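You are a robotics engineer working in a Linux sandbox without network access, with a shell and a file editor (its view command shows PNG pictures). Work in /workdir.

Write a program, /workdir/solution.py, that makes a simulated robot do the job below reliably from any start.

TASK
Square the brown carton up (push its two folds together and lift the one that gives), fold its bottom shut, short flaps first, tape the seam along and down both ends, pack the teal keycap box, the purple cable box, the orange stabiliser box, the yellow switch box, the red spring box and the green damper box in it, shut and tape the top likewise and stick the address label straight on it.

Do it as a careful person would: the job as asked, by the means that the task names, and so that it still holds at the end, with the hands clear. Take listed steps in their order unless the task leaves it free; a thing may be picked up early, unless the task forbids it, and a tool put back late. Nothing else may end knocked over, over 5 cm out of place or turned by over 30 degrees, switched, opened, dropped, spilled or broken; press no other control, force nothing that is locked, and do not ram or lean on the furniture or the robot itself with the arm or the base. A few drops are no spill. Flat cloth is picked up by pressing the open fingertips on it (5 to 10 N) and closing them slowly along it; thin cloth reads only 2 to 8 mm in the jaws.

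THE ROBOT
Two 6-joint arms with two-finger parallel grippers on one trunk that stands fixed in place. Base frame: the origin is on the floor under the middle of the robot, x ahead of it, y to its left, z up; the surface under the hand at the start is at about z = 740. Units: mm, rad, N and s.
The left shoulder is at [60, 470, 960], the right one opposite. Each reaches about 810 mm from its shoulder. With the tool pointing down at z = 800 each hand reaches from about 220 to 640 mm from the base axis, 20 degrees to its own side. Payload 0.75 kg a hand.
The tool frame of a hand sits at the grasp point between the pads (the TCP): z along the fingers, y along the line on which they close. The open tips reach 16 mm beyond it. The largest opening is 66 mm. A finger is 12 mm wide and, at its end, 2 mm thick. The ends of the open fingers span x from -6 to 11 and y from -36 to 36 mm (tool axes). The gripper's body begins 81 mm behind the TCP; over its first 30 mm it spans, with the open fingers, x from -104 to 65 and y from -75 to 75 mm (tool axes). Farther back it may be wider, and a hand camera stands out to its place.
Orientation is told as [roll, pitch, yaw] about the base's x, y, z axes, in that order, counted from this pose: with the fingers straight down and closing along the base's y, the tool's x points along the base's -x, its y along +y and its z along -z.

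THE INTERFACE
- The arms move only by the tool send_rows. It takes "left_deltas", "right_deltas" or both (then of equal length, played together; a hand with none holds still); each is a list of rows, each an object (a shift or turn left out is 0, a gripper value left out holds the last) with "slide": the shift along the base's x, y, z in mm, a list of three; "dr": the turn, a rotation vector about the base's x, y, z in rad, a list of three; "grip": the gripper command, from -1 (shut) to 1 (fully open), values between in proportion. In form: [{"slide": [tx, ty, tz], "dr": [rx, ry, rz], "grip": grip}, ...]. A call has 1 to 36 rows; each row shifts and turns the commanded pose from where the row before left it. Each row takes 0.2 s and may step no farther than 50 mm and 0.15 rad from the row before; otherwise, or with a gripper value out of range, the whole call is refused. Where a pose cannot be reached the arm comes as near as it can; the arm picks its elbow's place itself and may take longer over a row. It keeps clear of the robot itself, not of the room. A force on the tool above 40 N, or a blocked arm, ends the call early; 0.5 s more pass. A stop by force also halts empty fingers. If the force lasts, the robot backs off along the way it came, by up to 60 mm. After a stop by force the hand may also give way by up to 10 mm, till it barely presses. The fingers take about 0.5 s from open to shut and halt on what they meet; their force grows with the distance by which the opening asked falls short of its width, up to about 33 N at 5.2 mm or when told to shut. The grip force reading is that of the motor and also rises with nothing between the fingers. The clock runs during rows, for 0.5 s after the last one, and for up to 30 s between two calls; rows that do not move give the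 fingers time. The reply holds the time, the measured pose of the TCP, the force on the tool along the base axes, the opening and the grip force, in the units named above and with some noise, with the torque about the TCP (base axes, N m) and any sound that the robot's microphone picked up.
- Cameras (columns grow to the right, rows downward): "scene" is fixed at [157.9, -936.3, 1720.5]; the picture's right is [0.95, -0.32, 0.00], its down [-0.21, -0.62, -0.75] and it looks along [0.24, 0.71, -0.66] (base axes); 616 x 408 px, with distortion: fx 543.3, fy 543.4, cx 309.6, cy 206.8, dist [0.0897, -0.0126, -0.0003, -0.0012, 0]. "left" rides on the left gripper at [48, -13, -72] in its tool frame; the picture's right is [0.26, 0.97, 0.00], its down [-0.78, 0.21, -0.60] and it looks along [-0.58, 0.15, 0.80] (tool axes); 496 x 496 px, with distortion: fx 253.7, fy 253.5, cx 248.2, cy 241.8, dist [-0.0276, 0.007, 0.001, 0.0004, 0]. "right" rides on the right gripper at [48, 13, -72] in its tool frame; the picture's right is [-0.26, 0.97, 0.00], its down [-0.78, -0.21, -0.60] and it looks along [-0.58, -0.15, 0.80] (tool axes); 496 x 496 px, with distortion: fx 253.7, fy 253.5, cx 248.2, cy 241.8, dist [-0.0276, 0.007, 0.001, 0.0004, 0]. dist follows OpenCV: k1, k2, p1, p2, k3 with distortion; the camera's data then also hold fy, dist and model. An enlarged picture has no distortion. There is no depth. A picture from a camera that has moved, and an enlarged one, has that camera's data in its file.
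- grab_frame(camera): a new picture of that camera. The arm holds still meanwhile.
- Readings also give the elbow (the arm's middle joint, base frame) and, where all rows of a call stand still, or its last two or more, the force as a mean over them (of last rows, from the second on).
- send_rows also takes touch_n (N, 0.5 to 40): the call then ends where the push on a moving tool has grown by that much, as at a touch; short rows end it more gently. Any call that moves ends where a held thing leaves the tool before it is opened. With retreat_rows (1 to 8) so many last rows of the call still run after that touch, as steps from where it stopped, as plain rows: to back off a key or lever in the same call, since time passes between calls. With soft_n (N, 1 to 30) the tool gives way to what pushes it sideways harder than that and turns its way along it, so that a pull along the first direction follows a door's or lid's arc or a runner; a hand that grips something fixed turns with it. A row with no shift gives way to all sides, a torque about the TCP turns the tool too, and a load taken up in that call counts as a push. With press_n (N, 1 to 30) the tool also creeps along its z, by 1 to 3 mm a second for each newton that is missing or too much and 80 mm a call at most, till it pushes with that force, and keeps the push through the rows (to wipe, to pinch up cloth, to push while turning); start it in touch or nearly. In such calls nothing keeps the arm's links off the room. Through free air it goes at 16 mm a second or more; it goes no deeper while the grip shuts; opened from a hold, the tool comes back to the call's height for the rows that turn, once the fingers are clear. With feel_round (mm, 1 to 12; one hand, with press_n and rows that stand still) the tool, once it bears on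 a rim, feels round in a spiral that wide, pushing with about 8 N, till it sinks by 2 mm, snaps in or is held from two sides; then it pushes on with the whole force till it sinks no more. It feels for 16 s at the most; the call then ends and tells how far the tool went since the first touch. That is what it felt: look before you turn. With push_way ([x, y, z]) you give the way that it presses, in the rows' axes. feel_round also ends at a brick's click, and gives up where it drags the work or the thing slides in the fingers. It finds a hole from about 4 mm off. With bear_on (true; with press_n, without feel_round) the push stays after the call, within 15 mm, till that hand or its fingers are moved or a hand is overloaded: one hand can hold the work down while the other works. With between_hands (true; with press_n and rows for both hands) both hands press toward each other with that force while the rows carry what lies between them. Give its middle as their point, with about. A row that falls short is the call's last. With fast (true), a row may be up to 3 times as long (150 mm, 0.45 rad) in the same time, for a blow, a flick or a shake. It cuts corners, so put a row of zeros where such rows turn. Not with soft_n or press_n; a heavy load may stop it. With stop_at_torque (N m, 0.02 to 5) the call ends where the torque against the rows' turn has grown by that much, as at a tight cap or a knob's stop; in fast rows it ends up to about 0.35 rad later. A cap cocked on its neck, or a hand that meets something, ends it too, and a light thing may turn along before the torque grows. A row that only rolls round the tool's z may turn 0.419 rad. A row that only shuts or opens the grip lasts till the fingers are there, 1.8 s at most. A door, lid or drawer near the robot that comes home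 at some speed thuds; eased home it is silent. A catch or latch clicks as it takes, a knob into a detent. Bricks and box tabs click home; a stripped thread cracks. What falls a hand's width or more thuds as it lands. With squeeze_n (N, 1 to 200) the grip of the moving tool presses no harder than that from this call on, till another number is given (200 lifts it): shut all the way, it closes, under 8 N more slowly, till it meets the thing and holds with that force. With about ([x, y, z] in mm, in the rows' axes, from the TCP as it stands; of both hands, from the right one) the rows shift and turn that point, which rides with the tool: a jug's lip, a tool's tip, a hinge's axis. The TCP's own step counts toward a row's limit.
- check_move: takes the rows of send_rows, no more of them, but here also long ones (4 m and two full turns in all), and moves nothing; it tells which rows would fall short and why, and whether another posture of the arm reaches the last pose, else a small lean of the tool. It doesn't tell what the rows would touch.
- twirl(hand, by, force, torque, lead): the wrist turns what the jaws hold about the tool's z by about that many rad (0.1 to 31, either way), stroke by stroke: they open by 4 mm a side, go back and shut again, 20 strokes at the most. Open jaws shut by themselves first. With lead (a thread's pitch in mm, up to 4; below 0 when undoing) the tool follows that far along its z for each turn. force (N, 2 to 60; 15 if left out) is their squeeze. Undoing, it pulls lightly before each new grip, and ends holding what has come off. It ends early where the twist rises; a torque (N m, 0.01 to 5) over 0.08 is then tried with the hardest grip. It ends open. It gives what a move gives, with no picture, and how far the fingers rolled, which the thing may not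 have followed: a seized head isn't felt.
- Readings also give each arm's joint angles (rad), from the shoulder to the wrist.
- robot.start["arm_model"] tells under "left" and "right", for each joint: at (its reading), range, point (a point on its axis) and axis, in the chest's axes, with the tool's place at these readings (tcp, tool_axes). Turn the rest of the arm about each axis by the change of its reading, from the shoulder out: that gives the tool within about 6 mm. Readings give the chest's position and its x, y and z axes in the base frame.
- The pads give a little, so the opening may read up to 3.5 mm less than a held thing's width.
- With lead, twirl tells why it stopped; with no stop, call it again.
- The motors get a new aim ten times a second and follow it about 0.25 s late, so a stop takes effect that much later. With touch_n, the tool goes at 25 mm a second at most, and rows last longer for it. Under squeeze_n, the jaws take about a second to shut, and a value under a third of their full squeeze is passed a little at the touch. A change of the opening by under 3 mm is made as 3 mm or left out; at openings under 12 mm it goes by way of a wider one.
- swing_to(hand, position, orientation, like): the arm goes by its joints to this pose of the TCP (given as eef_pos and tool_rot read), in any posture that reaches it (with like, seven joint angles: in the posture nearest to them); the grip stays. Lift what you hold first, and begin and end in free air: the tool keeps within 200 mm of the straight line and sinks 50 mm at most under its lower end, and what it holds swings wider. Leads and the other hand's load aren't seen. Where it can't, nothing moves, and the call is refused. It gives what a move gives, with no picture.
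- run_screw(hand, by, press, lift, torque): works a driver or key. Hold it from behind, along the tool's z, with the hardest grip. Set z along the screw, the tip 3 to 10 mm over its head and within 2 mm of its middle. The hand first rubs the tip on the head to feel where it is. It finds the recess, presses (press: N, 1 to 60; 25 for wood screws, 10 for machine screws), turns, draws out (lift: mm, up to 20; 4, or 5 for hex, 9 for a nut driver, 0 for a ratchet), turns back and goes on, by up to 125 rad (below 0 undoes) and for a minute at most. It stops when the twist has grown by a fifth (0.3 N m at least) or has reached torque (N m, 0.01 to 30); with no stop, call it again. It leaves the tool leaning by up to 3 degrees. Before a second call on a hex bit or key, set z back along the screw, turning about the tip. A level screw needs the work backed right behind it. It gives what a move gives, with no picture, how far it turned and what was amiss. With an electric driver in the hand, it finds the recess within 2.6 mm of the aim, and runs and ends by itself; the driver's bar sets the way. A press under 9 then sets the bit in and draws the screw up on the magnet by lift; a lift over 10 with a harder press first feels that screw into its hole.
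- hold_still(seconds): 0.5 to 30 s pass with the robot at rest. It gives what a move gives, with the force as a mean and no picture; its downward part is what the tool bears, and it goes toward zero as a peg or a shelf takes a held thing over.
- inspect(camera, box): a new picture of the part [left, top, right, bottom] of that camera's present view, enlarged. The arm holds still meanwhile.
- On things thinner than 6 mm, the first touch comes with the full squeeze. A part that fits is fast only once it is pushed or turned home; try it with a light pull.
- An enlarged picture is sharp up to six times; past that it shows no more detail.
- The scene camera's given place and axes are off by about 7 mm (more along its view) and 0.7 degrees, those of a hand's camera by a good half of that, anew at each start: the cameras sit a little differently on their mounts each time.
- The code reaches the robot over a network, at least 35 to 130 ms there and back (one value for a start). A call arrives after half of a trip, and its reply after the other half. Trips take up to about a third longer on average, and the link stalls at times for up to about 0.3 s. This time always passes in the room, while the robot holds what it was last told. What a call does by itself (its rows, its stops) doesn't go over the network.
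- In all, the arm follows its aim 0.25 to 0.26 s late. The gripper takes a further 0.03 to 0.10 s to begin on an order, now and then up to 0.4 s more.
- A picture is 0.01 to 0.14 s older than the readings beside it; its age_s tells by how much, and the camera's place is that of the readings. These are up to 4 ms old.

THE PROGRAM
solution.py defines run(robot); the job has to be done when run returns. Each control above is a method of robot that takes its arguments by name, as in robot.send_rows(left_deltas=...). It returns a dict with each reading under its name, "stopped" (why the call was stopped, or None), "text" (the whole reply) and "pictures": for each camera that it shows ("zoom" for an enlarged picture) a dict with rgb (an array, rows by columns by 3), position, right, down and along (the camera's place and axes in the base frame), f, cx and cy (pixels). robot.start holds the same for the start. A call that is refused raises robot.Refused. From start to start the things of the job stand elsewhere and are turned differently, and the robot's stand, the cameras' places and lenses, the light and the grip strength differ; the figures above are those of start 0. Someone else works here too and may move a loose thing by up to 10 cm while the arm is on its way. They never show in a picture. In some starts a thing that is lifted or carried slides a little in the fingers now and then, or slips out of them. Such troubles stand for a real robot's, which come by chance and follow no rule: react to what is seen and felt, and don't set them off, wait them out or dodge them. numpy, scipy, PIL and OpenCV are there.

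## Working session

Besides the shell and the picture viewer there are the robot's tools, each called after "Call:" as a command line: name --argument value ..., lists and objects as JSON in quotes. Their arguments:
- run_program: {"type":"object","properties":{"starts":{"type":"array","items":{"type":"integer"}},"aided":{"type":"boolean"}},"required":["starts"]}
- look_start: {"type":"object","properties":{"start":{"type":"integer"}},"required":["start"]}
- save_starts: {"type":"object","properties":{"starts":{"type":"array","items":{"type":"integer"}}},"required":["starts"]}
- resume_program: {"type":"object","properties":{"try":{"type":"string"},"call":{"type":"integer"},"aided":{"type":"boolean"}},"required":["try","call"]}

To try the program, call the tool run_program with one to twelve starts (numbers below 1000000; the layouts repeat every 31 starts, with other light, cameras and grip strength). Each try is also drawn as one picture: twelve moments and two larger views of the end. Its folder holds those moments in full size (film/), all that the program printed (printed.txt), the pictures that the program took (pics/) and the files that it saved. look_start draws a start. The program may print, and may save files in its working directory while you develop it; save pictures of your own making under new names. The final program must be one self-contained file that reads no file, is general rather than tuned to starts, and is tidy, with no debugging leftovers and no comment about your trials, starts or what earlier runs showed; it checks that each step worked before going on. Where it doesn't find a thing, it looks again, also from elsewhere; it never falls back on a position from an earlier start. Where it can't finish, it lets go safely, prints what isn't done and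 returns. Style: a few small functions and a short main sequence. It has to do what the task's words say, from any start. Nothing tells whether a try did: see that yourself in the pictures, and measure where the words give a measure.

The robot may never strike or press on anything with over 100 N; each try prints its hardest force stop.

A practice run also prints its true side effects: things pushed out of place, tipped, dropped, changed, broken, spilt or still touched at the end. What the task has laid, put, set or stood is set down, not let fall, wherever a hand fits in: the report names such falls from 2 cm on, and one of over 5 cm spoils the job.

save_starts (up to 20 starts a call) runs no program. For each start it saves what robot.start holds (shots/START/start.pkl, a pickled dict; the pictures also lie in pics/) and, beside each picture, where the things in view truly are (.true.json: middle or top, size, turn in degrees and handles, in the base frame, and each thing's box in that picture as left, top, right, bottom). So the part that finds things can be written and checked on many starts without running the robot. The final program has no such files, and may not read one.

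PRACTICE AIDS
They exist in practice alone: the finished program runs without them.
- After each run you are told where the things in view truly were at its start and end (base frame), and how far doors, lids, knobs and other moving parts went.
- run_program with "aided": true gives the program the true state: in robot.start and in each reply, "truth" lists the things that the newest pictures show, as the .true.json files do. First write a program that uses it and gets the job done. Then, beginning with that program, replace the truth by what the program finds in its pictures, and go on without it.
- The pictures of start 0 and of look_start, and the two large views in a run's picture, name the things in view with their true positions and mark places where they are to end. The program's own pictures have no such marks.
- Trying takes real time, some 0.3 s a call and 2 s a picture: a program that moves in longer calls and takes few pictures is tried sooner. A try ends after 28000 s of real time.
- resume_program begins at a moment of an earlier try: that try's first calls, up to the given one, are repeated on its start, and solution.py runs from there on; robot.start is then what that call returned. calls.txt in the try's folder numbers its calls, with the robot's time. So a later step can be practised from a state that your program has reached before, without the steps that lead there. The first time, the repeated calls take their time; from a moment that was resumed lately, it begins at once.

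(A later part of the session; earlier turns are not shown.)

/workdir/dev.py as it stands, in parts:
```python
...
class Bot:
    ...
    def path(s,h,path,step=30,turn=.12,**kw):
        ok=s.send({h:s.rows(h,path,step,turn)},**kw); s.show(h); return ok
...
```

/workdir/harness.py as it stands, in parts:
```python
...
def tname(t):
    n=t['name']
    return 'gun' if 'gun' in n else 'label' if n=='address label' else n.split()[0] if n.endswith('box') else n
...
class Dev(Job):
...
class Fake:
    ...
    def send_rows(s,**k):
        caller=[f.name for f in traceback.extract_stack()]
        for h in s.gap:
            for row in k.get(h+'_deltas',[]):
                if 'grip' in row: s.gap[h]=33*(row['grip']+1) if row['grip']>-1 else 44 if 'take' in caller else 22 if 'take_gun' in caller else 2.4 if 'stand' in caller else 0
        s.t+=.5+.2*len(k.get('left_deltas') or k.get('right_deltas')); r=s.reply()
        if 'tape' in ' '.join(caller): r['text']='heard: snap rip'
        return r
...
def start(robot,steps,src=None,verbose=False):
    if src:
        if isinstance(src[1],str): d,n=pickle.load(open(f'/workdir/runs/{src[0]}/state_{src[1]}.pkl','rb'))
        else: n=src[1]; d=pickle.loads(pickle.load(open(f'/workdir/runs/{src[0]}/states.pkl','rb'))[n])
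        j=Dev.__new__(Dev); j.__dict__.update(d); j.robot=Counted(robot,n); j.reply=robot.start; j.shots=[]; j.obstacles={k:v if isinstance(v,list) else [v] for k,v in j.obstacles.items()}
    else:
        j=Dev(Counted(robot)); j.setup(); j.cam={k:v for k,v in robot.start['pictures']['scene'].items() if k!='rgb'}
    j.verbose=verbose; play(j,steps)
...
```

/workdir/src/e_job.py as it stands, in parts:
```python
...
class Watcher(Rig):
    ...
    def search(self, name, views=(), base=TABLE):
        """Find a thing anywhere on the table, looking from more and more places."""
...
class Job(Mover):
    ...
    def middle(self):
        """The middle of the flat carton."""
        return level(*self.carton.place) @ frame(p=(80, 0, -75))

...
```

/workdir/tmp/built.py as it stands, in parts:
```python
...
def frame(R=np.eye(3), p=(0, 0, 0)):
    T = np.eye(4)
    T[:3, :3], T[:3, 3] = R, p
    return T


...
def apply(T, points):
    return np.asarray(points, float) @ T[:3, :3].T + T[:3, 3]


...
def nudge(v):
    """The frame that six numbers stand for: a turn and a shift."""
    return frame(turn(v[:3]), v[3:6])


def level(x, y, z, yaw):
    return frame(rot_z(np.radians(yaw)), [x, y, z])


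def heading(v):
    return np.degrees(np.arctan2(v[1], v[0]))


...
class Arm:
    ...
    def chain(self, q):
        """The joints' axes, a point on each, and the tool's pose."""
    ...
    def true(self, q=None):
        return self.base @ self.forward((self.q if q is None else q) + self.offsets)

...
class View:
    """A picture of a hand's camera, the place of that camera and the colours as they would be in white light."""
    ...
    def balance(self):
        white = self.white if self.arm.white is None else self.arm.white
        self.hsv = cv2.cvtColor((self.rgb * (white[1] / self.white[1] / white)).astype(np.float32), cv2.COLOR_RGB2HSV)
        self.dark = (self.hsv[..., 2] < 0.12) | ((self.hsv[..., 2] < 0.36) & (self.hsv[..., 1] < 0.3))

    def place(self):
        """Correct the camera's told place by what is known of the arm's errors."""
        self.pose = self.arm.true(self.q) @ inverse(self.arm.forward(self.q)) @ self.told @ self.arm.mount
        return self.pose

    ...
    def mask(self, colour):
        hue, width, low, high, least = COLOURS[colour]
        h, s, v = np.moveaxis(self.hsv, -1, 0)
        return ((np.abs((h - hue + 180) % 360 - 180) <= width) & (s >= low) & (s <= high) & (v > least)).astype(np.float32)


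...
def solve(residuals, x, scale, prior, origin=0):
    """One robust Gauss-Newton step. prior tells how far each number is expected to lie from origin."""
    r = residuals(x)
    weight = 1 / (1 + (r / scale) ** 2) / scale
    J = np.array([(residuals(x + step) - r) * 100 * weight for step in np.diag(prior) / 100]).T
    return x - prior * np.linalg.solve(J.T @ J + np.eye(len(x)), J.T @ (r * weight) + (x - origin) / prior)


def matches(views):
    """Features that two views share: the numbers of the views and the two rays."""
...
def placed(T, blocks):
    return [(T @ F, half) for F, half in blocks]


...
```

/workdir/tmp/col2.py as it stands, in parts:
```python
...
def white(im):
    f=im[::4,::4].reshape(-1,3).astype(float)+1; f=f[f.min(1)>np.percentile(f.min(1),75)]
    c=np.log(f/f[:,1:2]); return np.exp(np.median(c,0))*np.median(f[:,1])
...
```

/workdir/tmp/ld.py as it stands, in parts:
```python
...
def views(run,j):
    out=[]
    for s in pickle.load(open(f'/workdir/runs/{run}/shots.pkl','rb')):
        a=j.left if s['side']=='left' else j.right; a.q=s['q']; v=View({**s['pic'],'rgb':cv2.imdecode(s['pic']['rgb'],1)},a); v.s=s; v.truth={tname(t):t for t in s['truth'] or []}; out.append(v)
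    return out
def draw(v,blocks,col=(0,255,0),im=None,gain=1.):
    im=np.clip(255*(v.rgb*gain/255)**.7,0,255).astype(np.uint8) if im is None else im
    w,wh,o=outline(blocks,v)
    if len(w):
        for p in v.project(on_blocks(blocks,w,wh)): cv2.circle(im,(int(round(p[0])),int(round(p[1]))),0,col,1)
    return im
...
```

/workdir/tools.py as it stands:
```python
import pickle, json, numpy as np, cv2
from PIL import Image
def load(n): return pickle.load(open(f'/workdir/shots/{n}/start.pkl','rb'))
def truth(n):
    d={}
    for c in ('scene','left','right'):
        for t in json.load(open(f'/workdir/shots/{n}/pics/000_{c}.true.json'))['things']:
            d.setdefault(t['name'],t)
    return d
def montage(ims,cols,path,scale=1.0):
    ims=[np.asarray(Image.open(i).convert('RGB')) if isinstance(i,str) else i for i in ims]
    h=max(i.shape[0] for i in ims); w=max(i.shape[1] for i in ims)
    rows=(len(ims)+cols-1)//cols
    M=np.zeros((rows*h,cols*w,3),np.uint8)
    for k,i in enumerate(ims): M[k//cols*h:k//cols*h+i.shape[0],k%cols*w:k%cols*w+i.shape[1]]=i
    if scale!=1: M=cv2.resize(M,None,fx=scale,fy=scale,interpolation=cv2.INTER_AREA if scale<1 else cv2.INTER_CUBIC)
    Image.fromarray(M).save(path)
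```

```bash
cd /workdir && sed -n 30,46p runs/087_start12/calls.txt | cut -c1-220; ls runs/087_start12/pics | grep png | tr '\n' ' '; cat mm.py; cat tmp/ld.py
```

```text
30 55.8 s send_rows
31 57.4 s send_rows
32 58.4 s send_rows
33 60.6 s send_rows
34 64.0 s send_rows
35 64.1 s grab_frame
36 65.7 s send_rows
37 67.5 s send_rows
38 69.0 s send_rows
39 71.0 s send_rows
40 73.9 s send_rows
41 74.0 s grab_frame
42 75.8 s send_rows
43 77.5 s send_rows
44 78.5 s send_rows
45 80.7 s send_rows
46 86.3 s send_rows
000_left.png 000_right.png 000_scene.png 002_left.png 003_right.png 006_left.png 007_right.png 009_left.png 010_right.png 013_left.png 014_right.png 016_left.png 017_right.png 020_left.png 021_right.png 023_left.png 024_right.png 027_left.png 035_left.png 042_left.png 050_left.png 058_left.png 060_right.png 068_left.png 070_right.png 077_left.png 079_right.png import sys,glob
from tools import *
run=sorted(glob.glob('/workdir/runs/*'))[-1] if len(sys.argv)<2 or sys.argv[1]=='-' else glob.glob('/workdir/runs/'+sys.argv[1]+'*')[0]
f=[x for x in sorted(glob.glob(run+'/pics/*.png')) if '/000_' not in x]
if len(sys.argv)>2: f=eval('f['+sys.argv[2]+']') if ':' in sys.argv[2] else [f[int(i)] for i in sys.argv[2].split(',')]
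cols=int(sys.argv[3]) if len(sys.argv)>3 else 3
print(run,[x.split('/')[-1][:-4] for x in f])
montage(f,cols,'/workdir/tmp/m.png',float(sys.argv[4]) if len(sys.argv)>4 else 0.8)
import sys; sys.path.insert(0,'/workdir')
from harness import *
import tools,dv
def job(run,tag):
    d,n=pickle.load(open(f'/workdir/runs/{run}/state_{tag}.pkl','rb')); j=Dev.__new__(Dev); j.__dict__.update(d); return j
def views(run,j):
    out=[]
    for s in pickle.load(open(f'/workdir/runs/{run}/shots.pkl','rb')):
        a=j.left if s['side']=='left' else j.right; a.q=s['q']; v=View({**s['pic'],'rgb':cv2.imdecode(s['pic']['rgb'],1)},a); v.s=s; v.truth={tname(t):t for t in s['truth'] or []}; out.append(v)
    return out
def draw(v,blocks,col=(0,255,0),im=None,gain=1.):
    im=np.clip(255*(v.rgb*gain/255)**.7,0,255).astype(np.uint8) if im is None else im
    w,wh,o=outline(blocks,v)
    if len(w):
        for p in v.project(on_blocks(blocks,w,wh)): cv2.circle(im,(int(round(p[0])),int(round(p[1]))),0,col,1)
    return im
def guntruth(t,G): return dv.gunpose(t,G[:3,:3])@inverse(ROLLER)
```

View /workdir/runs/087_start12/film.png

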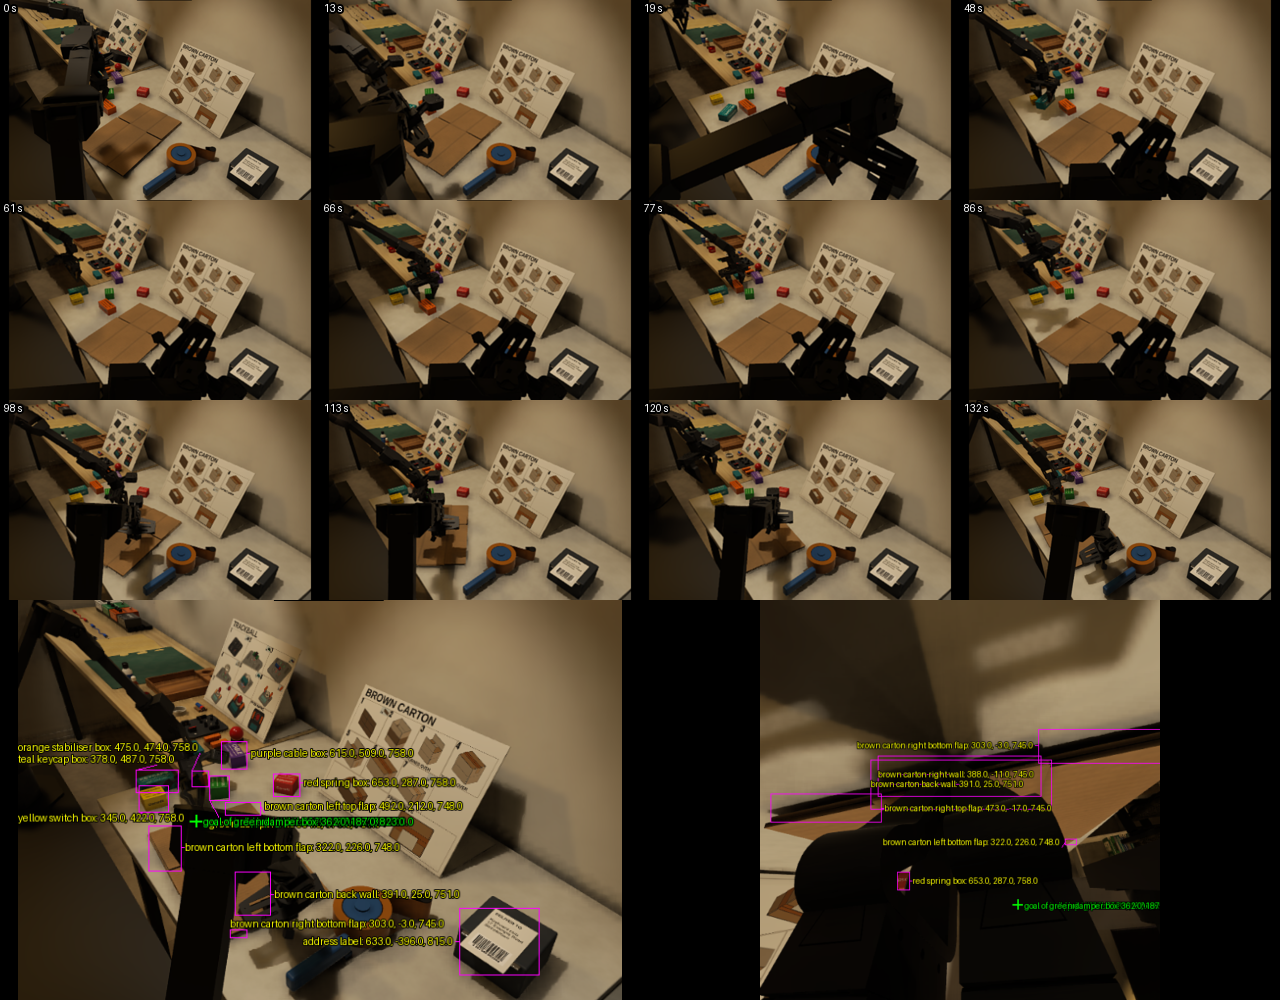

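```bash
cd /workdir && sed -n 22,60p runs/087_start25/calls.txt | cut -c1-220 | tr '\n' ';'; python3 mm.py 087_start25 -9: 5 0.6
```

```text
22 44.8 s send_rows;23 44.9 s grab_frame;24 46.4 s send_rows;25 48.2 s send_rows;26 49.8 s send_rows;27 51.9 s send_rows;28 54.4 s send_rows;29 54.5 s grab_frame;30 56.5 s send_rows;31 58.1 s send_rows;32 59.0 s send_rows;33 61.5 s send_rows;34 64.5 s send_rows;35 64.7 s grab_frame;36 69.8 s send_rows;37 69.9 s grab_frame;38 75.2 s send_rows;39 75.3 s grab_frame;40 80.4 s send_rows;41 80.5 s grab_frame;42 85.7 s send_rows;43 85.9 s grab_frame;44 91.0 s send_rows;45 91.1 s grab_frame;46 96.3 s send_rows;47 96.5 s grab_frame;48 101.5 s send_rows;49 101.7 s grab_frame;50 106.9 s send_rows;51 107.0 s grab_frame;52 112.1 s send_rows;53 112.3 s grab_frame;54 117.5 s send_rows;55 117.7 s grab_frame;/workdir/runs/087_start25 ['049_left', '052_left', '055_left', '058_left', '061_left', '064_left', '067_left', '069_left', '072_left']
```

View /workdir/tmp/m.png

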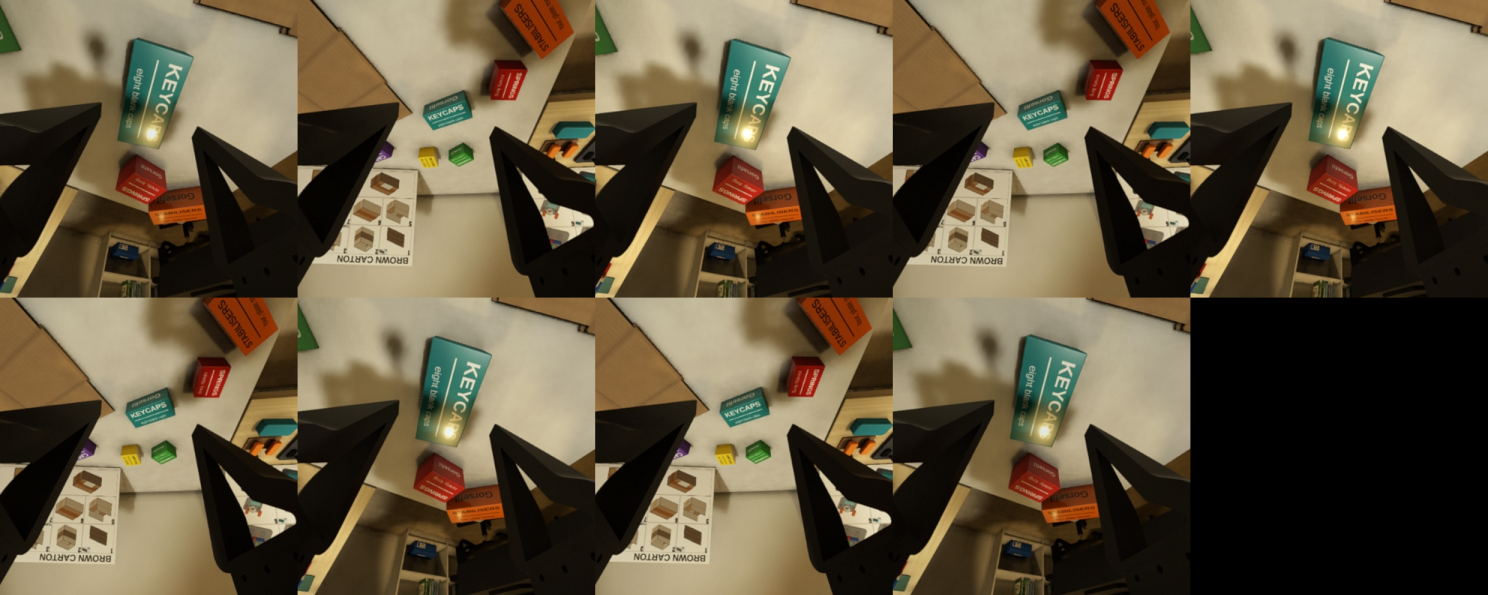

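```bash
cd /workdir && ls runs | grep -v 'start0$' | while read d; do echo -n "$d:$(ls runs/$d | grep -E 'pkl|npz' | tr '\n' ',') "; done; echo; ls tmp | tr '\n' ' '; python3 - <<'E'
import tools,numpy as np
for n in (0,1,8,11,25):
    r=tools.load(n); m=r['arm_model']
    print(n,r['chest position'],[ (j['point']) for j in (m['left']['joints'] if 'joints' in m['left'] else [])][:2], r['pictures']['left']['f'],r['pictures']['left']['cx'])
E
```

```text
036_start1:sag.pkl, 036_start2:sag.pkl, 063_start1:data.pkl,log.pkl, 063_start5:data.pkl,log.pkl, 064_start12: 064_start18: 064_start2: 064_start3: 065_start12:data.pkl, 065_start18:data.pkl, 065_start2:data.pkl, 087_start1:shots.pkl,states.pkl, 087_start11:shots.pkl,states.pkl, 087_start12:shots.pkl,states.pkl, 087_start18:shots.pkl,states.pkl, 087_start25:shots.pkl,states.pkl, 087_start8:shots.pkl,states.pkl, 
a.pkl aim.py az.pkl b.pkl bb.py built.py bz.pkl c.pkl c1.py c2.py c3.py cal.pkl cal1.py cal2.py cal3.py caldes.py caldes2.py camerr.py clamp.py clampmove.py close1.py close2.py col.py col2.py cz.pkl data.pkl des1.py fake.py flip.py flipdes.py g0.pkl g1.pkl g2.pkl g3.pkl g4.pkl k.py l1.pkl l1.py l2.pkl l2.py ld.py log.pkl longfold.py m.png m0.png m2.png overbend.py pinch.py ps.log r1.py r2.py reach.py rect.py s1.pkl s1.py s2.pkl s2.py s3.py s4.py s5.py s6.py sag.pkl sag.py sag2.py scan1.py shortfold.py shortover.py spread.py standup.py stiff.py sv.py sv2.py sv3.py sv4.py sv5.py tape1.py tape2.py tape3.py tape4.py tape5.py 0 [-0.3, 0.0, 959.8] [] 253.7 248.2
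1 [-0.1, 0.0, 960.1] [] 253.7 248.2
8 [0.0, 0.1, 959.9] [] 253.7 248.2
11 [-0.0, 0.0, 960.1] [] 253.7 248.2
25 [0.1, 0.0, 960.1] [] 253.7 248.2
```

```bash
cd /workdir/tmp && cat > k1.py <<'E'
from ld import *
import copy
def load(run,n=14):
    S=pickle.load(open(f'/workdir/runs/{run}/shots.pkl','rb')); r=tools.load(int(run.split('start')[1])%31); A={s:Arm(s,r) for s in('left','right')}; V=[]
    for s in S[:n]:
        a=A[s['side']]; a.q=s['q']; v=View({**s['pic'],'rgb':cv2.imdecode(s['pic']['rgb'],1)},a); v.s=s; v.truth={tname(t):t for t in s['truth'] or []}; v.f0,v.m0,v.d0=v.focal.copy(),v.middle.copy(),v.dist.copy(); V.append(v)
    for a in A.values(): a.white=np.median([v.white/v.white[1] for v in V if v.arm is a],axis=0)
    for v in V: v.balance()
    return list(A.values()),V
def setx(arms,x):
    for arm,part in zip(arms,x[:36].reshape(2,3,6)):
        arm.offsets,arm.mount=part[0],nudge(part[1]); arm.base=frame(p=arm.shoulder)@nudge(part[2])@frame(p=-arm.shoulder)
P0=np.tile([0.01,0.01,0.015,0.04,0.04,0.04,0.005,0.005,0.005,3,3,8,0.002,0.002,0.001,5,5,3],2)
def show(x):
    for p in x[:36].reshape(2,18): print('    off',np.degrees(p[:6]).round(2).tolist(),'mount',np.degrees(p[6:9]).round(2).tolist(),p[9:12].round(1).tolist(),'base',np.degrees(p[12:15]).round(2).tolist(),p[15:].round(1).tolist())
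if __name__=='__main__':
  for run in sorted(glob.glob('/workdir/runs/087*')):
    run=run.split('/')[-1]; arms,V=load(run); i,j,a0,b0=matches(V)
    def pix(k,r): return np.array([V[n].f0*ray[:2]/ray[2] for n,ray in zip(k,r)])
    side=np.array([v.arm is arms[1] for v in V])*1
    def rays(k,r,lens):
        u=r[:,:2]/r[:,2:]; l=lens[side[k]]; u=u*(1+l[:,:1]+l[:,3:4]*(u**2).sum(1,keepdims=True))+l[:,1:3]; w=np.c_[u,np.ones(len(u))]; return w/np.linalg.norm(w,axis=1,keepdims=True)
    def geo(x):
        setx(arms,x); poses=np.array([v.place() for v in V]); lens=x[36:44].reshape(2,4)
        a,b=np.einsum('nij,nj->ni',poses[i,:3,:3],rays(i,a0,lens)),np.einsum('nij,nj->ni',poses[j,:3,:3],rays(j,b0,lens)); return poses[i,:3,3],poses[j,:3,3],a,b
    def misses(x):
        p,q,a,b=geo(x); A,B=np.cross(q-p,a),np.cross(q-p,b); return 254*(A*b).sum(1)/np.sqrt((A**2+B**2).sum(1)+1)
    print(run,len(i))
    for lensp in (1e-6,1):
        x=np.zeros(44); pr=np.r_[P0,lensp*np.tile([.01,.01,.01,.01],2)]
        for sc in (40,20,10,5,3,2,1.2,.8,.8,.8): x=solve(misses,x,sc,pr)
        m=np.abs(misses(x)); print('  lens' if lensp==1 else '  none',(m<.7).sum(),'med %.3f'%np.median(m[m<2]),(x[36:]*100).round(2).tolist() if lensp==1 else ''); show(x)
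E
python3 k1.py
```

```text
087_start1 3162
  none 1944 med 0.152 
    off [0.01, 0.01, -0.52, 0.08, -1.64, 2.94] mount [0.17, -0.06, -0.1] [-0.5, -0.7, 13.6] base [0.06, -0.04, -0.0] [2.7, -1.1, 0.8]
    off [0.59, -0.17, -0.15, -1.99, -3.49, -0.83] mount [-0.16, -0.27, -0.24] [2.3, -1.4, -3.7] base [-0.08, 0.04, 0.01] [-2.7, 1.1, -0.8]
  lens 1950 med 0.151 [-0.36, 0.23, -0.01, 0.04, -0.43, -0.12, 0.05, -0.28]
    off [0.03, 0.05, -0.5, 0.08, -1.68, 2.9] mount [0.19, -0.08, -0.11] [-1.2, -0.5, 12.4] base [0.02, -0.07, -0.0] [2.6, -0.9, 0.7]
    off [0.6, -0.16, -0.15, -1.99, -3.49, -0.89] mount [-0.13, -0.21, -0.21] [2.1, -1.4, -6.3] base [-0.03, 0.07, 0.01] [-2.6, 0.9, -0.7]
087_start11 3591
  none 2374 med 0.143 
    off [0.44, 0.27, -0.23, 0.38, -1.01, 3.4] mount [-0.31, -0.05, -0.1] [-0.2, 2.1, -2.8] base [0.09, -0.03, -0.0] [0.4, 0.1, -0.6]
    off [0.54, 0.29, 0.04, -3.0, 0.28, -2.06] mount [-0.38, -0.07, -0.06] [-3.3, 0.0, 2.2] base [-0.07, 0.03, 0.01] [-0.4, -0.1, 0.6]
  lens 2386 med 0.135 [-0.09, 0.21, 0.31, -0.02, -0.35, -0.18, 0.01, -0.09]
    off [0.43, 0.32, -0.24, 0.38, -1.0, 3.34] mount [-0.22, -0.08, -0.12] [-0.6, 1.5, -3.1] base [0.07, -0.01, -0.0] [0.4, -0.2, -0.5]
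    off [0.52, 0.32, 0.05, -2.99, 0.27, -2.14] mount [-0.37, -0.02, -0.02] [-3.3, 0.1, 0.7] base [-0.06, 0.01, 0.01] [-0.4, 0.2, 0.5]
087_start12 2499
  none 1553 med 0.148 
    off [-0.7, -0.32, 0.16, 1.26, 1.32, 0.69] mount [-0.15, 0.18, 0.12] [0.4, 0.2, 0.8] base [-0.02, 0.06, 0.01] [3.0, 0.9, -0.7]
    off [-0.05, 0.23, -0.17, 1.16, -1.61, 1.99] mount [-0.14, 0.01, 0.02] [2.6, -1.2, -7.7] base [0.03, -0.06, -0.0] [-3.0, -0.9, 0.7]
  lens 1549 med 0.145 [0.01, 0.25, 0.15, -0.11, 0.12, 0.13, 0.15, -0.01]
    off [-0.69, -0.3, 0.19, 1.26, 1.3, 0.63] mount [-0.1, 0.13, 0.09] [-0.1, -0.1, 0.7] base [-0.02, 0.05, 0.01] [3.0, 0.9, -0.5]
    off [-0.05, 0.21, -0.16, 1.15, -1.61, 2.03] mount [-0.1, -0.02, 0.0] [2.5, -1.6, -7.2] base [0.03, -0.05, -0.0] [-3.0, -0.9, 0.5]
087_start18 3122
  none 2042 med 0.146 
    off [0.06, -0.0, 0.06, 0.33, -1.57, -0.34] mount [0.24, 0.19, 0.08] [6.4, -1.9, -1.8] base [-0.02, 0.02, -0.0] [-1.9, -0.3, 0.3]
    off [-0.36, 0.4, -0.45, 0.5, 1.13, -0.84] mount [0.04, -0.06, -0.06] [0.2, 3.0, -3.3] base [0.02, -0.02, -0.0] [1.9, 0.3, -0.3]
  lens 2042 med 0.138 [-0.13, 0.26, -0.03, -0.08, 0.13, 0.19, 0.24, -0.03]
    off [0.06, 0.05, 0.07, 0.34, -1.59, -0.37] mount [0.25, 0.17, 0.08] [5.5, -1.8, -2.5] base [-0.02, -0.02, -0.0] [-1.9, -0.2, 0.4]
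    off [-0.35, 0.37, -0.46, 0.49, 1.15, -0.79] mount [0.07, -0.09, -0.08] [-0.1, 2.0, -3.2] base [0.01, 0.02, -0.0] [1.9, 0.2, -0.4]
087_start25 3281
  none 1999 med 0.152 
    off [0.3, 0.01, 0.35, 0.66, -2.64, -2.25] mount [-0.18, -0.18, -0.08] [1.0, 1.1, -5.4] base [0.11, -0.02, -0.0] [-0.4, -1.1, 0.4]
    off [0.21, 0.02, 0.19, -2.45, 0.46, 2.31] mount [-0.24, -0.1, -0.05] [1.6, 0.7, -0.2] base [-0.12, 0.02, 0.0] [0.4, 1.1, -0.4]
  lens 2000 med 0.149 [-0.12, 0.24, 0.11, 0.04, -0.09, 0.14, 0.36, -0.05]
    off [0.32, 0.03, 0.36, 0.67, -2.65, -2.3] mount [-0.16, -0.19, -0.09] [0.2, 0.8, -5.7] base [0.1, -0.03, -0.0] [-0.5, -0.9, 0.8]
    off [0.22, -0.0, 0.18, -2.45, 0.5, 2.32] mount [-0.19, -0.1, -0.04] [0.9, -0.5, -1.0] base [-0.12, 0.03, 0.0] [0.5, 0.9, -0.8]
087_start8 3516
  none 2262 med 0.135 
    off [0.45, 0.01, 0.11, -2.71, 0.65, -2.08] mount [-0.15, 0.08, 0.11] [-0.2, 1.9, -3.1] base [-0.01, -0.06, -0.0] [-2.9, 0.4, 0.7]
    off [-0.17, -0.11, -0.27, 1.99, 0.5, -0.15] mount [-0.15, -0.05, -0.04] [0.0, 1.2, -3.0] base [-0.01, 0.06, -0.0] [2.9, -0.4, -0.7]
  lens 2264 med 0.135 [-0.23, 0.16, 0.08, -0.1, -0.12, 0.15, 0.12, -0.06]
    off [0.45, 0.04, 0.11, -2.7, 0.65, -2.12] mount [-0.13, 0.05, 0.08] [-0.4, 1.8, -4.4] base [-0.02, -0.07, -0.0] [-2.8, 0.5, 1.0]
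    off [-0.16, -0.12, -0.3, 1.98, 0.51, -0.11] mount [-0.13, -0.08, -0.05] [-0.3, 0.8, -3.8] base [-0.01, 0.07, -0.0] [2.8, -0.5, -1.0]
```

```bash
cd /workdir/tmp && cat > st.py <<'E'
from ld import *
def state(run,n=None):
    S=pickle.load(open(f'/workdir/runs/{run}/states.pkl','rb')); n=max(S) if n is None else max(k for k in S if k<=n); j=Dev.__new__(Dev); j.__dict__.update(pickle.loads(S[n])); j.n=n; return j
if __name__=='__main__':
  for n in sys.argv[2:]:
    j=state(sys.argv[1],int(n))
    for a in j.arms:
        _,p,T=a.chain(a.q); print(j.n,a.side[0],'q',np.degrees(a.q).round(),'elbow',p[2].round(),'wrist',p[3].round(),'tip',apply(a.true(),TIP).round(1),'z',T[:3,2].round(2).tolist(),'F',a.force,'gap',a.gap)
E
python3 st.py 087_start8 92 93; python3 st.py 087_start12 66;  python3 st.py 087_start1 48; cd ..; python3 -c "
from tools import *
import glob
montage([sorted(glob.glob('runs/087_start%d/film/*'%n))[-1] for n in (8,1,18,11)],2,'tmp/m.png',1.0)"; ls runs/087_start8/film
```

```text
92 l q [ 50.  -5.  94.   3.  77. -13.] elbow [  81.  444. 1264.] wrist [ 272.  213. 1270.] tip [ 298.6  174.5 1060.5] z [0.12, -0.22, -0.97] F [ 1.9 -1.8 -1.7] gap 66.0
92 r q [  85.   33.  121. -129.   73.   70.] elbow [  77. -258. 1180.] wrist [  87. -127.  910.] tip [269.4  -4.1 912.5] z [0.8, 0.6, 0.01] F [1.1 2.8 3.1] gap 46.1
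93 l q [ 50.  -5.  94.   3.  77. -13.] elbow [  81.  444. 1264.] wrist [ 272.  213. 1271.] tip [ 298.9  174.2 1061.2] z [0.13, -0.22, -0.97] F [ 2.2 -1.4 -1.3] gap 66.0
93 r q [  85.   33.  121. -129.   73.   70.] elbow [  77. -258. 1180.] wrist [  87. -127.  910.] tip [269.4  -4.2 911.5] z [0.8, 0.6, 0.01] F [-1.3  2.8  3.8] gap 46.1
66 l q [  8.  33. 117.  55.  43. -45.] elbow [ 273.  442. 1178.] wrist [420. 423. 918.] tip [411.  303.7 742.1] z [-0.04, -0.55, -0.83] F [-2.7  0.4  0.3] gap 0.0
66 r q [ 41.  36. 103.  45.  29. -85.] elbow [ 230. -320. 1166.] wrist [ 376. -190.  938.] tip [380.7 -92.3 746.8] z [0.0, 0.46, -0.89] F [-0.8 -1.9  0.4] gap 0.0
48 l q [ 14.  32. 119.  74.  45. -51.] elbow [ 264.  421. 1183.] wrist [404. 387. 919.] tip [414.9 237.3 764.6] z [0.01, -0.7, -0.71] F [-0.6  0.   8.1] gap 0.0
48 r q [ 36.  26.  94.  44.  49. -79.] elbow [ 209. -361. 1204.] wrist [ 419. -207. 1056.] tip [414.8 -75.8 881.3] z [-0.06, 0.6, -0.8] F [3.5 0.1 1.8] gap 0.0
00_0s.png
01_13s.png
02_44s.png
03_56s.png
04_70s.png
05_82s.png
06_103s.png
07_118s.png
08_135s.png
09_151s.png
10_186s.png
11_205s.png
```

View /workdir/tmp/m.png

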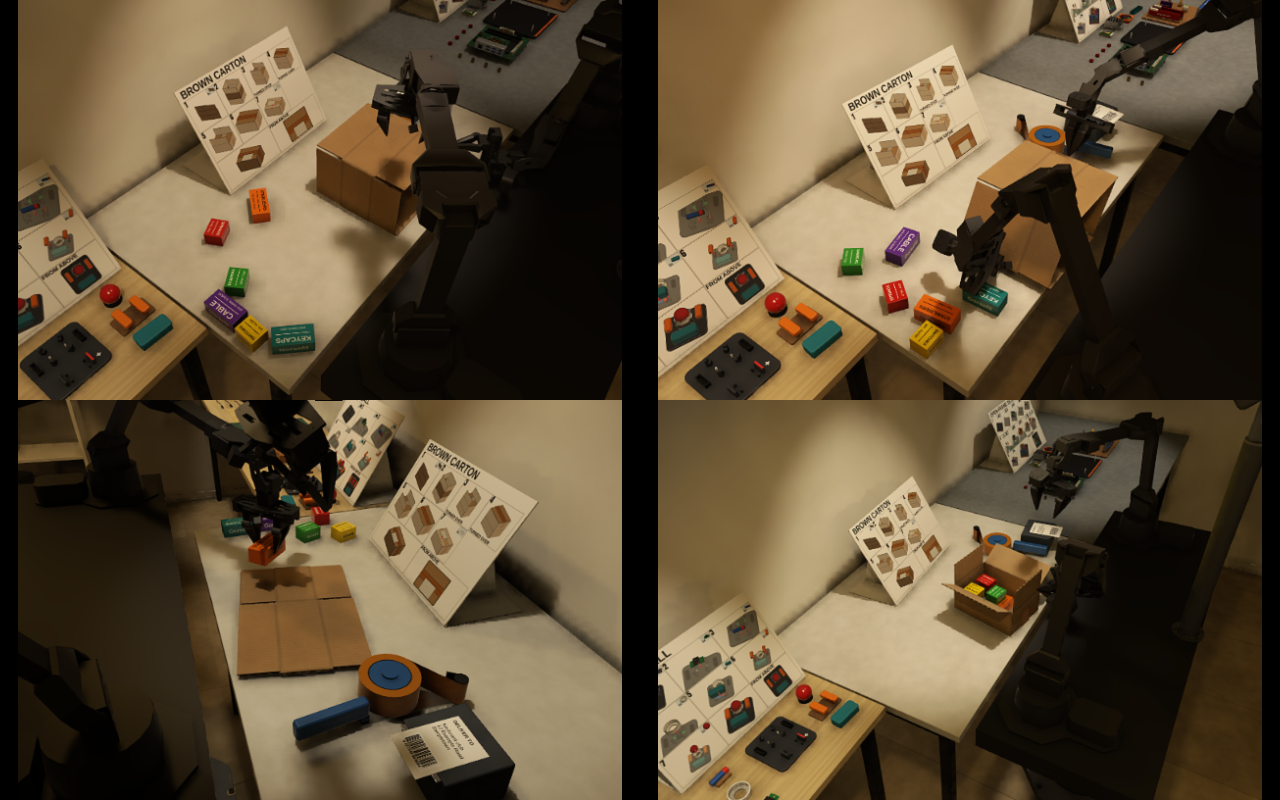

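```bash
cd /workdir && cat > solution.py <<'E'
import sys,re; sys.path.insert(0,'/workdir')
from harness import *
def probe(j):
    for dx in (-40,0,30,60,100):
        out=[]
        for dy in (-200,-100,-50,0,50,100,150):
            rows=[{'slide':[0,0,100]},{'slide':[dx,dy,0]}]+[{'slide':[0,0,-8]}]*25
            t=j.robot.check_move(right_deltas=rows)['text']
            m=re.search(r"row (\d+): ([^;]*)",t)
            out.append('%d:%s'%(dy-127,m and '%d %s'%(1010-8*(int(m[1])-2),'B' if 'body' in m[2] else m[2][:18])))
        print(87+dx,*out)
    print(t[:400])
def run(robot):
    start(robot,[probe],('087_start8',92))
E
```

```text
(no output)
```

Call:
resume_program --try "087_start8" --call 92 --aided true

```text
start 8: the program ran to its end; ended at 208 s after 35 calls; force stops 0; side effects: none; picture: runs/088_start8/film.png
truly, at the start (base frame, mm): brown carton middle [426.0, 190.0, 742.0], turned -90.0 degrees; teal keycap box middle [313.0, 396.0, 758.0], turned -30.0 degrees; brown carton inside top [384.0, 190.0, 823.0], turned -90.0 degrees; purple cable box middle [451.0, 360.0, 758.0], turned -8.0 degrees; orange stabiliser box middle [613.0, 308.0, 758.0], turned 139.0 degrees; yellow switch box middle [372.0, 592.0, 758.0], turned -4.0 degrees; red spring box middle [633.0, 441.0, 758.0], turned 116.0 degrees; green damper box middle [489.0, 517.0, 758.0], turned -58.0 degrees; address label middle [511.0, -300.0, 815.0], turned -90.0 degrees; brown carton back bottom flap middle [337.0, 30.0, 751.0], turned to 0.0 degrees (shut 90.0, open 0.0); brown carton back wall middle [426.0, 30.0, 751.0], turned to 178.0 degrees (shut 90.0, open 0.0); brown carton front bottom flap middle [337.0, 190.0, 742.0], turned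 to 0.0 degrees (shut 90.0, open 0.0); brown carton left bottom flap middle [341.0, 225.0, 748.0], turned to 0.0 degrees (shut 90.0, open 0.0); brown carton back top flap middle [515.0, 30.0, 751.0], turned to 0.0 degrees (shut 90.0, open 0.0); brown carton left wall middle [426.0, 225.0, 748.0], turned to 2.0 degrees (shut 90.0, open 0.0); blue tape gun middle [445.0, -171.0, 769.0], turned 10.0 degrees
truly, at the end (base frame, mm): brown carton middle [412.0, 46.0, 742.0], turned -90.0 degrees; teal keycap box middle [295.0, 547.0, 758.0], turned 44.0 degrees; brown carton inside top [370.0, 46.0, 823.0], turned -90.0 degrees; purple cable box middle [454.0, 586.0, 758.0], turned -1.0 degrees; orange stabiliser box middle [613.0, 308.0, 758.0], turned 139.0 degrees; yellow switch box middle [372.0, 592.0, 758.0], turned -4.0 degrees; red spring box middle [633.0, 441.0, 758.0], turned 116.0 degrees; green damper box middle [489.0, 517.0, 758.0], turned -58.0 degrees; brown carton back bottom flap middle [323.0, 48.0, 905.0], turned to 0.0 degrees (shut 90.0, open 0.0); brown carton right bottom flap middle [327.0, -70.0, 824.0], turned to 0.0 degrees (shut 90.0, open 0.0); brown carton back wall middle [412.0, 48.0, 905.0], turned to 89.4 degrees (shut 90.0, open 0.0); brown carton front bottom flap middle [323.0, 46.0, 742.0], turned to 0.1 degrees (shut 90.0, open 0.0); brown carton left bottom flap middle [327.0, 164.0, 824.0], turned to 0.0 degrees (shut 90.0, open 0.0); brown carton back top flap middle [501.0, 48.0, 905.0], turned to 0.0 degrees (shut 90.0, open 0.0); brown carton left wall middle [412.0, 164.0, 824.0], turned to 90.6 degrees (shut 90.0, open 0.0); brown carton front top flap middle [501.0, 46.0, 742.0], turned to 0.2 degrees (shut 90.0, open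 0.0)
truly, parts that move: brown carton back bottom flap turns from 90 (shut) to 0 (open) degrees: 0 at the start, 0 to 0 on the way, 0 at the end; brown carton back wall turns from 90 (shut) to 0 (open) degrees: 178 at the start, 45 to 178 on the way, 89.4 at the end; brown carton front bottom flap turns from 90 (shut) to 0 (open) degrees: 0 at the start, 0 to 0.1 on the way, 0.1 at the end; brown carton left bottom flap turns from 90 (shut) to 0 (open) degrees: 0 at the start, 0 to 0 on the way, 0 at the end; brown carton back top flap turns from 90 (shut) to 0 (open) degrees: 0 at the start, 0 to 0 on the way, 0 at the end; brown carton left wall turns from 90 (shut) to 0 (open) degrees: 2 at the start, 2 to 135 on the way, 90.6 at the end; brown carton left top flap turns from 90 (shut) to 0 (open) degrees: 0 at the start, 0 to 0 on the way, 0 at the end; brown carton front top flap turns from 90 (shut) to 0 (open) degrees: 0 at the start, 0 to 0.2 on the way, 0.2 at the end
47 -327:906 B -227:906 B -177:906 B -127:906 B -77:906 B -27:906 B 23:906 B
87 -327:906 B -227:906 B -177:906 B -127:906 B -77:906 B -27:906 B 23:906 B
117 -327:866 B -227:866 B -177:866 B -127:866 B -77:866 B -27:866 B 23:866 B
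147 -327:866 B -227:866 B -177:866 B -127:866 B -77:866 B -27:866 B 23:866 B
187 -327:850 B -227:842 B -177:842 B -127:842 B -77:842 B -27:842 B 23:842 B
right hand would fall short: row 23, 24, 25, 26, 27 (row 23: the arm would meet the robot's body; short by 9.0 mm and 0.0 rad; no clear posture reaches the last pose from here; it does with the tool turned by [-0.157, 0.209, 0.0] rad about the base axes)
  204 END
```

```bash
cd /workdir && cat > solution.py <<'E'
import sys,re; sys.path.insert(0,'/workdir')
from harness import *
def probe(j):
    def s(r,l=None):
        x=j.robot.send_rows(right_deltas=[{'slide':v} for v in r],**({'left_deltas':[{'slide':v} for v in l]} if l else {}))
        print(x['time'],x['right_eef_pos'],x['left_eef_pos'],x['stopped'],'|',[l for l in x['text'].split('\n') if not l.startswith(('left_','right_','time','chest'))])
    s([[0,0,30]])
    s([[0,0,-10]]*5+[[0,0,10]]*5,[[0,0,5]]*10)
    s([[0,0,0]]*2)
    s([[0,0,30]])
    s([[0,0,-10]]*9)
    s([[0,0,10]]*3)
def run(robot):
    start(robot,[probe],('087_start8',92))
E
```

```text
(no output)
```

Call:
resume_program --try "087_start8" --call 92 --aided true

```text
start 8: the program ran to its end; ended at 211 s after 6 calls; force stops 0; side effects: none; picture: runs/089_start8/film.png
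truly, at the start (base frame, mm): brown carton middle [426.0, 190.0, 742.0], turned -90.0 degrees; teal keycap box middle [313.0, 396.0, 758.0], turned -30.0 degrees; brown carton inside top [384.0, 190.0, 823.0], turned -90.0 degrees; purple cable box middle [451.0, 360.0, 758.0], turned -8.0 degrees; orange stabiliser box middle [613.0, 308.0, 758.0], turned 139.0 degrees; yellow switch box middle [372.0, 592.0, 758.0], turned -4.0 degrees; red spring box middle [633.0, 441.0, 758.0], turned 116.0 degrees; green damper box middle [489.0, 517.0, 758.0], turned -58.0 degrees; address label middle [511.0, -300.0, 815.0], turned -90.0 degrees; brown carton back bottom flap middle [337.0, 30.0, 751.0], turned to 0.0 degrees (shut 90.0, open 0.0); brown carton back wall middle [426.0, 30.0, 751.0], turned to 178.0 degrees (shut 90.0, open 0.0); brown carton front bottom flap middle [337.0, 190.0, 742.0], turned to 0.0 degrees (shut 90.0, open 0.0); brown carton left bottom flap middle [341.0, 225.0, 748.0], turned to 0.0 degrees (shut 90.0, open 0.0); brown carton back top flap middle [515.0, 30.0, 751.0], turned to 0.0 degrees (shut 90.0, open 0.0); brown carton left wall middle [426.0, 225.0, 748.0], turned to 2.0 degrees (shut 90.0, open 0.0); blue tape gun middle [445.0, -171.0, 769.0], turned 10.0 degrees
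truly, at the end (base frame, mm): brown carton middle [412.0, 46.0, 742.0], turned -90.0 degrees; teal keycap box middle [295.0, 547.0, 758.0], turned 44.0 degrees; brown carton inside top [370.0, 46.0, 823.0], turned -90.0 degrees; purple cable box middle [454.0, 586.0, 758.0], turned -1.0 degrees; orange stabiliser box middle [613.0, 308.0, 758.0], turned 139.0 degrees; yellow switch box middle [372.0, 592.0, 758.0], turned -4.0 degrees; red spring box middle [633.0, 441.0, 758.0], turned 116.0 degrees; green damper box middle [489.0, 517.0, 758.0], turned -58.0 degrees; address label middle [511.0, -300.0, 815.0], turned -90.0 degrees; brown carton back bottom flap middle [323.0, 48.0, 905.0], turned to 0.0 degrees (shut 90.0, open 0.0); brown carton right bottom flap middle [327.0, -70.0, 824.0], turned to 0.0 degrees (shut 90.0, open 0.0); brown carton back wall middle [412.0, 48.0, 905.0], turned to 89.4 degrees (shut 90.0, open 0.0); brown carton front bottom flap middle [323.0, 46.0, 742.0], turned to 0.1 degrees (shut 90.0, open 0.0); brown carton left bottom flap middle [327.0, 164.0, 824.0], turned to 0.0 degrees (shut 90.0, open 0.0); brown carton back top flap middle [501.0, 48.0, 905.0], turned to 0.0 degrees (shut 90.0, open 0.0); brown carton left wall middle [412.0, 164.0, 824.0], turned to 90.6 degrees (shut 90.0, open 0.0)
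truly, parts that move: brown carton back bottom flap turns from 90 (shut) to 0 (open) degrees: 0 at the start, 0 to 0 on the way, 0 at the end; brown carton back wall turns from 90 (shut) to 0 (open) degrees: 178 at the start, 89.4 to 178 on the way, 89.4 at the end; brown carton front bottom flap turns from 90 (shut) to 0 (open) degrees: 0 at the start, 0 to 0.1 on the way, 0.1 at the end; brown carton left bottom flap turns from 90 (shut) to 0 (open) degrees: 0 at the start, 0 to 0 on the way, 0 at the end; brown carton back top flap turns from 90 (shut) to 0 (open) degrees: 0 at the start, 0 to 0 on the way, 0 at the end; brown carton left wall turns from 90 (shut) to 0 (open) degrees: 2 at the start, 2 to 90.6 on the way, 90.6 at the end; brown carton right bottom flap turns from 90 (shut) to 0 (open) degrees: 0 at the start, 0 to 0 on the way, 0 at the end; brown carton right wall turns from 90 (shut) to 0 (open) degrees: 90.6 at the start, 90.6 to 90.6 on the way, 90.6 at the end
204.6 [246.4, -8.1, 924.4] [297.1, 168.7, 1077.6] None | ["right joints allow a turn about the tool's z of: [1.745, -0.873]"]
206.0 [246.4, -10.7, 907.8] [296.5, 168.9, 1098.7] None | ["right hand out of reach, approached as far as the arm can: row 4 (row 4: the arm would meet the robot's body; short by 10.0 mm and 0.0 rad)", "left joints allow a turn about the tool's z of: [2.793, -3.142]", "right joints allow a turn about the tool's z of: [0.0, 0.0]"]
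207.0 [246.4, -10.6, 907.9] [296.5, 168.8, 1099.2] None | ["right joints allow a turn about the tool's z of: [0.0, 0.0]"]
207.8 [246.4, -8.4, 926.7] [296.8, 168.7, 1099.4] None | ["right joints allow a turn about the tool's z of: [1.745, -0.873]"]
209.2 [246.8, -10.1, 906.4] [296.8, 168.6, 1099.8] None | ["right hand out of reach, approached as far as the arm can: row 4 (row 4: the arm would meet the robot's body; short by 9.0 mm and 0.0 rad)", "right joints allow a turn about the tool's z of: [0.0, 0.0]"]
210.5 [246.8, -7.3, 924.3] [296.7, 168.5, 1100.2] None | ["right joints allow a turn about the tool's z of: [1.92, -0.873]"]
  210 END
```

```bash
cd /workdir/tmp && cat > p1.py <<'E'
from st import *
ims=[]
for run in sorted(glob.glob('/workdir/runs/087*')):
    run=run.split('/')[-1]; j=state(run); V=views(run,j)
    for k,v in enumerate(V[14:],14):
        for name,T in v.s['at'].items():
            if name not in BOXES or name not in v.truth: continue
            tool=v.arm.true(v.q); d=np.linalg.norm(tool[:3,3]-T[:3,3])
            if d>110 or abs(v.truth[name]['centre'][2]-758)>3 or np.linalg.norm(T[:3,3]-v.truth[name]['centre'])>30: continue
            colour,blocks,m,top=THINGS[name]
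            x,share,n=fit(lambda p:placed(level(*p),blocks),colour,[v],[*T[:2,3],758,heading(T[:3,0])],[10,10,3,12],(14,8,4,2))
            print(run,k,name,'err',(x[:3]-v.truth[name]['centre']).round(1),'share %.2f'%share,n)
            if share<.6 and len(ims)<8 and k%4<2:
                im=draw(v,placed(level(*x),blocks)); im[v.mask(colour)>0]//=2; ims.append(im[:330,100:400])
cv2.imwrite('m.png',np.hstack(ims)[...,::-1])
E
python3 p1.py
```

```text
087_start1 14 yellow err [10.5 -0.4  2.7] share 1.00 101
087_start1 15 orange err [11.2 -0.9  3.2] share 1.00 48
087_start11 14 teal err [ 3.6 -2.2 -3.1] share 0.96 104
087_start11 49 teal err [ 4.9 -3.5 -2.9] share 0.75 57
087_start11 53 teal err [ 4.5 -5.7  0.7] share 0.59 44
087_start11 56 purple err [ 5.1 -2.5 -2.4] share 0.98 64
087_start11 59 orange err [ 3.4 -5.  -3.4] share 0.94 106
087_start11 63 yellow err [ 6.9 -5.1 -3.8] share 1.00 89
087_start11 65 yellow err [ 5.1 -2.6 -2.9] share 0.80 71
087_start11 68 red err [ 3.3 -5.  -4.1] share 1.00 88
087_start11 70 red err [ 5.1 -2.8 -3.2] share 0.81 73
087_start11 73 green err [ 4.2 -3.5 -4. ] share 1.00 88
087_start12 14 teal err [ 0.4  1.6 -1.2] share 0.86 95
087_start12 16 orange err [-0.7  1.7 -1.4] share 0.85 99
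087_start18 14 teal err [ 2.4 -0.4 -1. ] share 0.63 71
087_start18 16 purple err [ 2.  -1.2 -1.2] share 1.00 113
087_start18 18 orange err [ 3.1 -3.1 -2. ] share 1.00 115
087_start18 19 orange err [ 7.6 -4.2 -5.5] share 0.72 78
087_start25 14 orange err [ 3.  -3.6 -1.6] share 0.97 109
087_start25 16 teal err [ 3.8 -5.7 -1.5] share 0.59 66
087_start25 18 teal err [ 4.  -5.5 -1.5] share 0.59 68
087_start25 20 teal err [ 3.9 -5.7 -1.4] share 0.58 67
087_start25 22 teal err [ 3.8 -5.5 -1.7] share 0.59 69
087_start25 24 teal err [ 3.9 -5.4 -1.6] share 0.59 68
087_start25 26 teal err [ 3.9 -5.4 -1.3] share 0.60 70
087_start8 14 teal err [-5.1  3.4 -0.4] share 0.85 82
087_start8 16 purple err [-5.   4.7 -0.4] share 1.00 108
087_start8 19 purple err [-6.2  4.5 -0.6] share 0.99 107
087_start8 19 green err [-6.2  6.  -1.5] share 0.85 52
```

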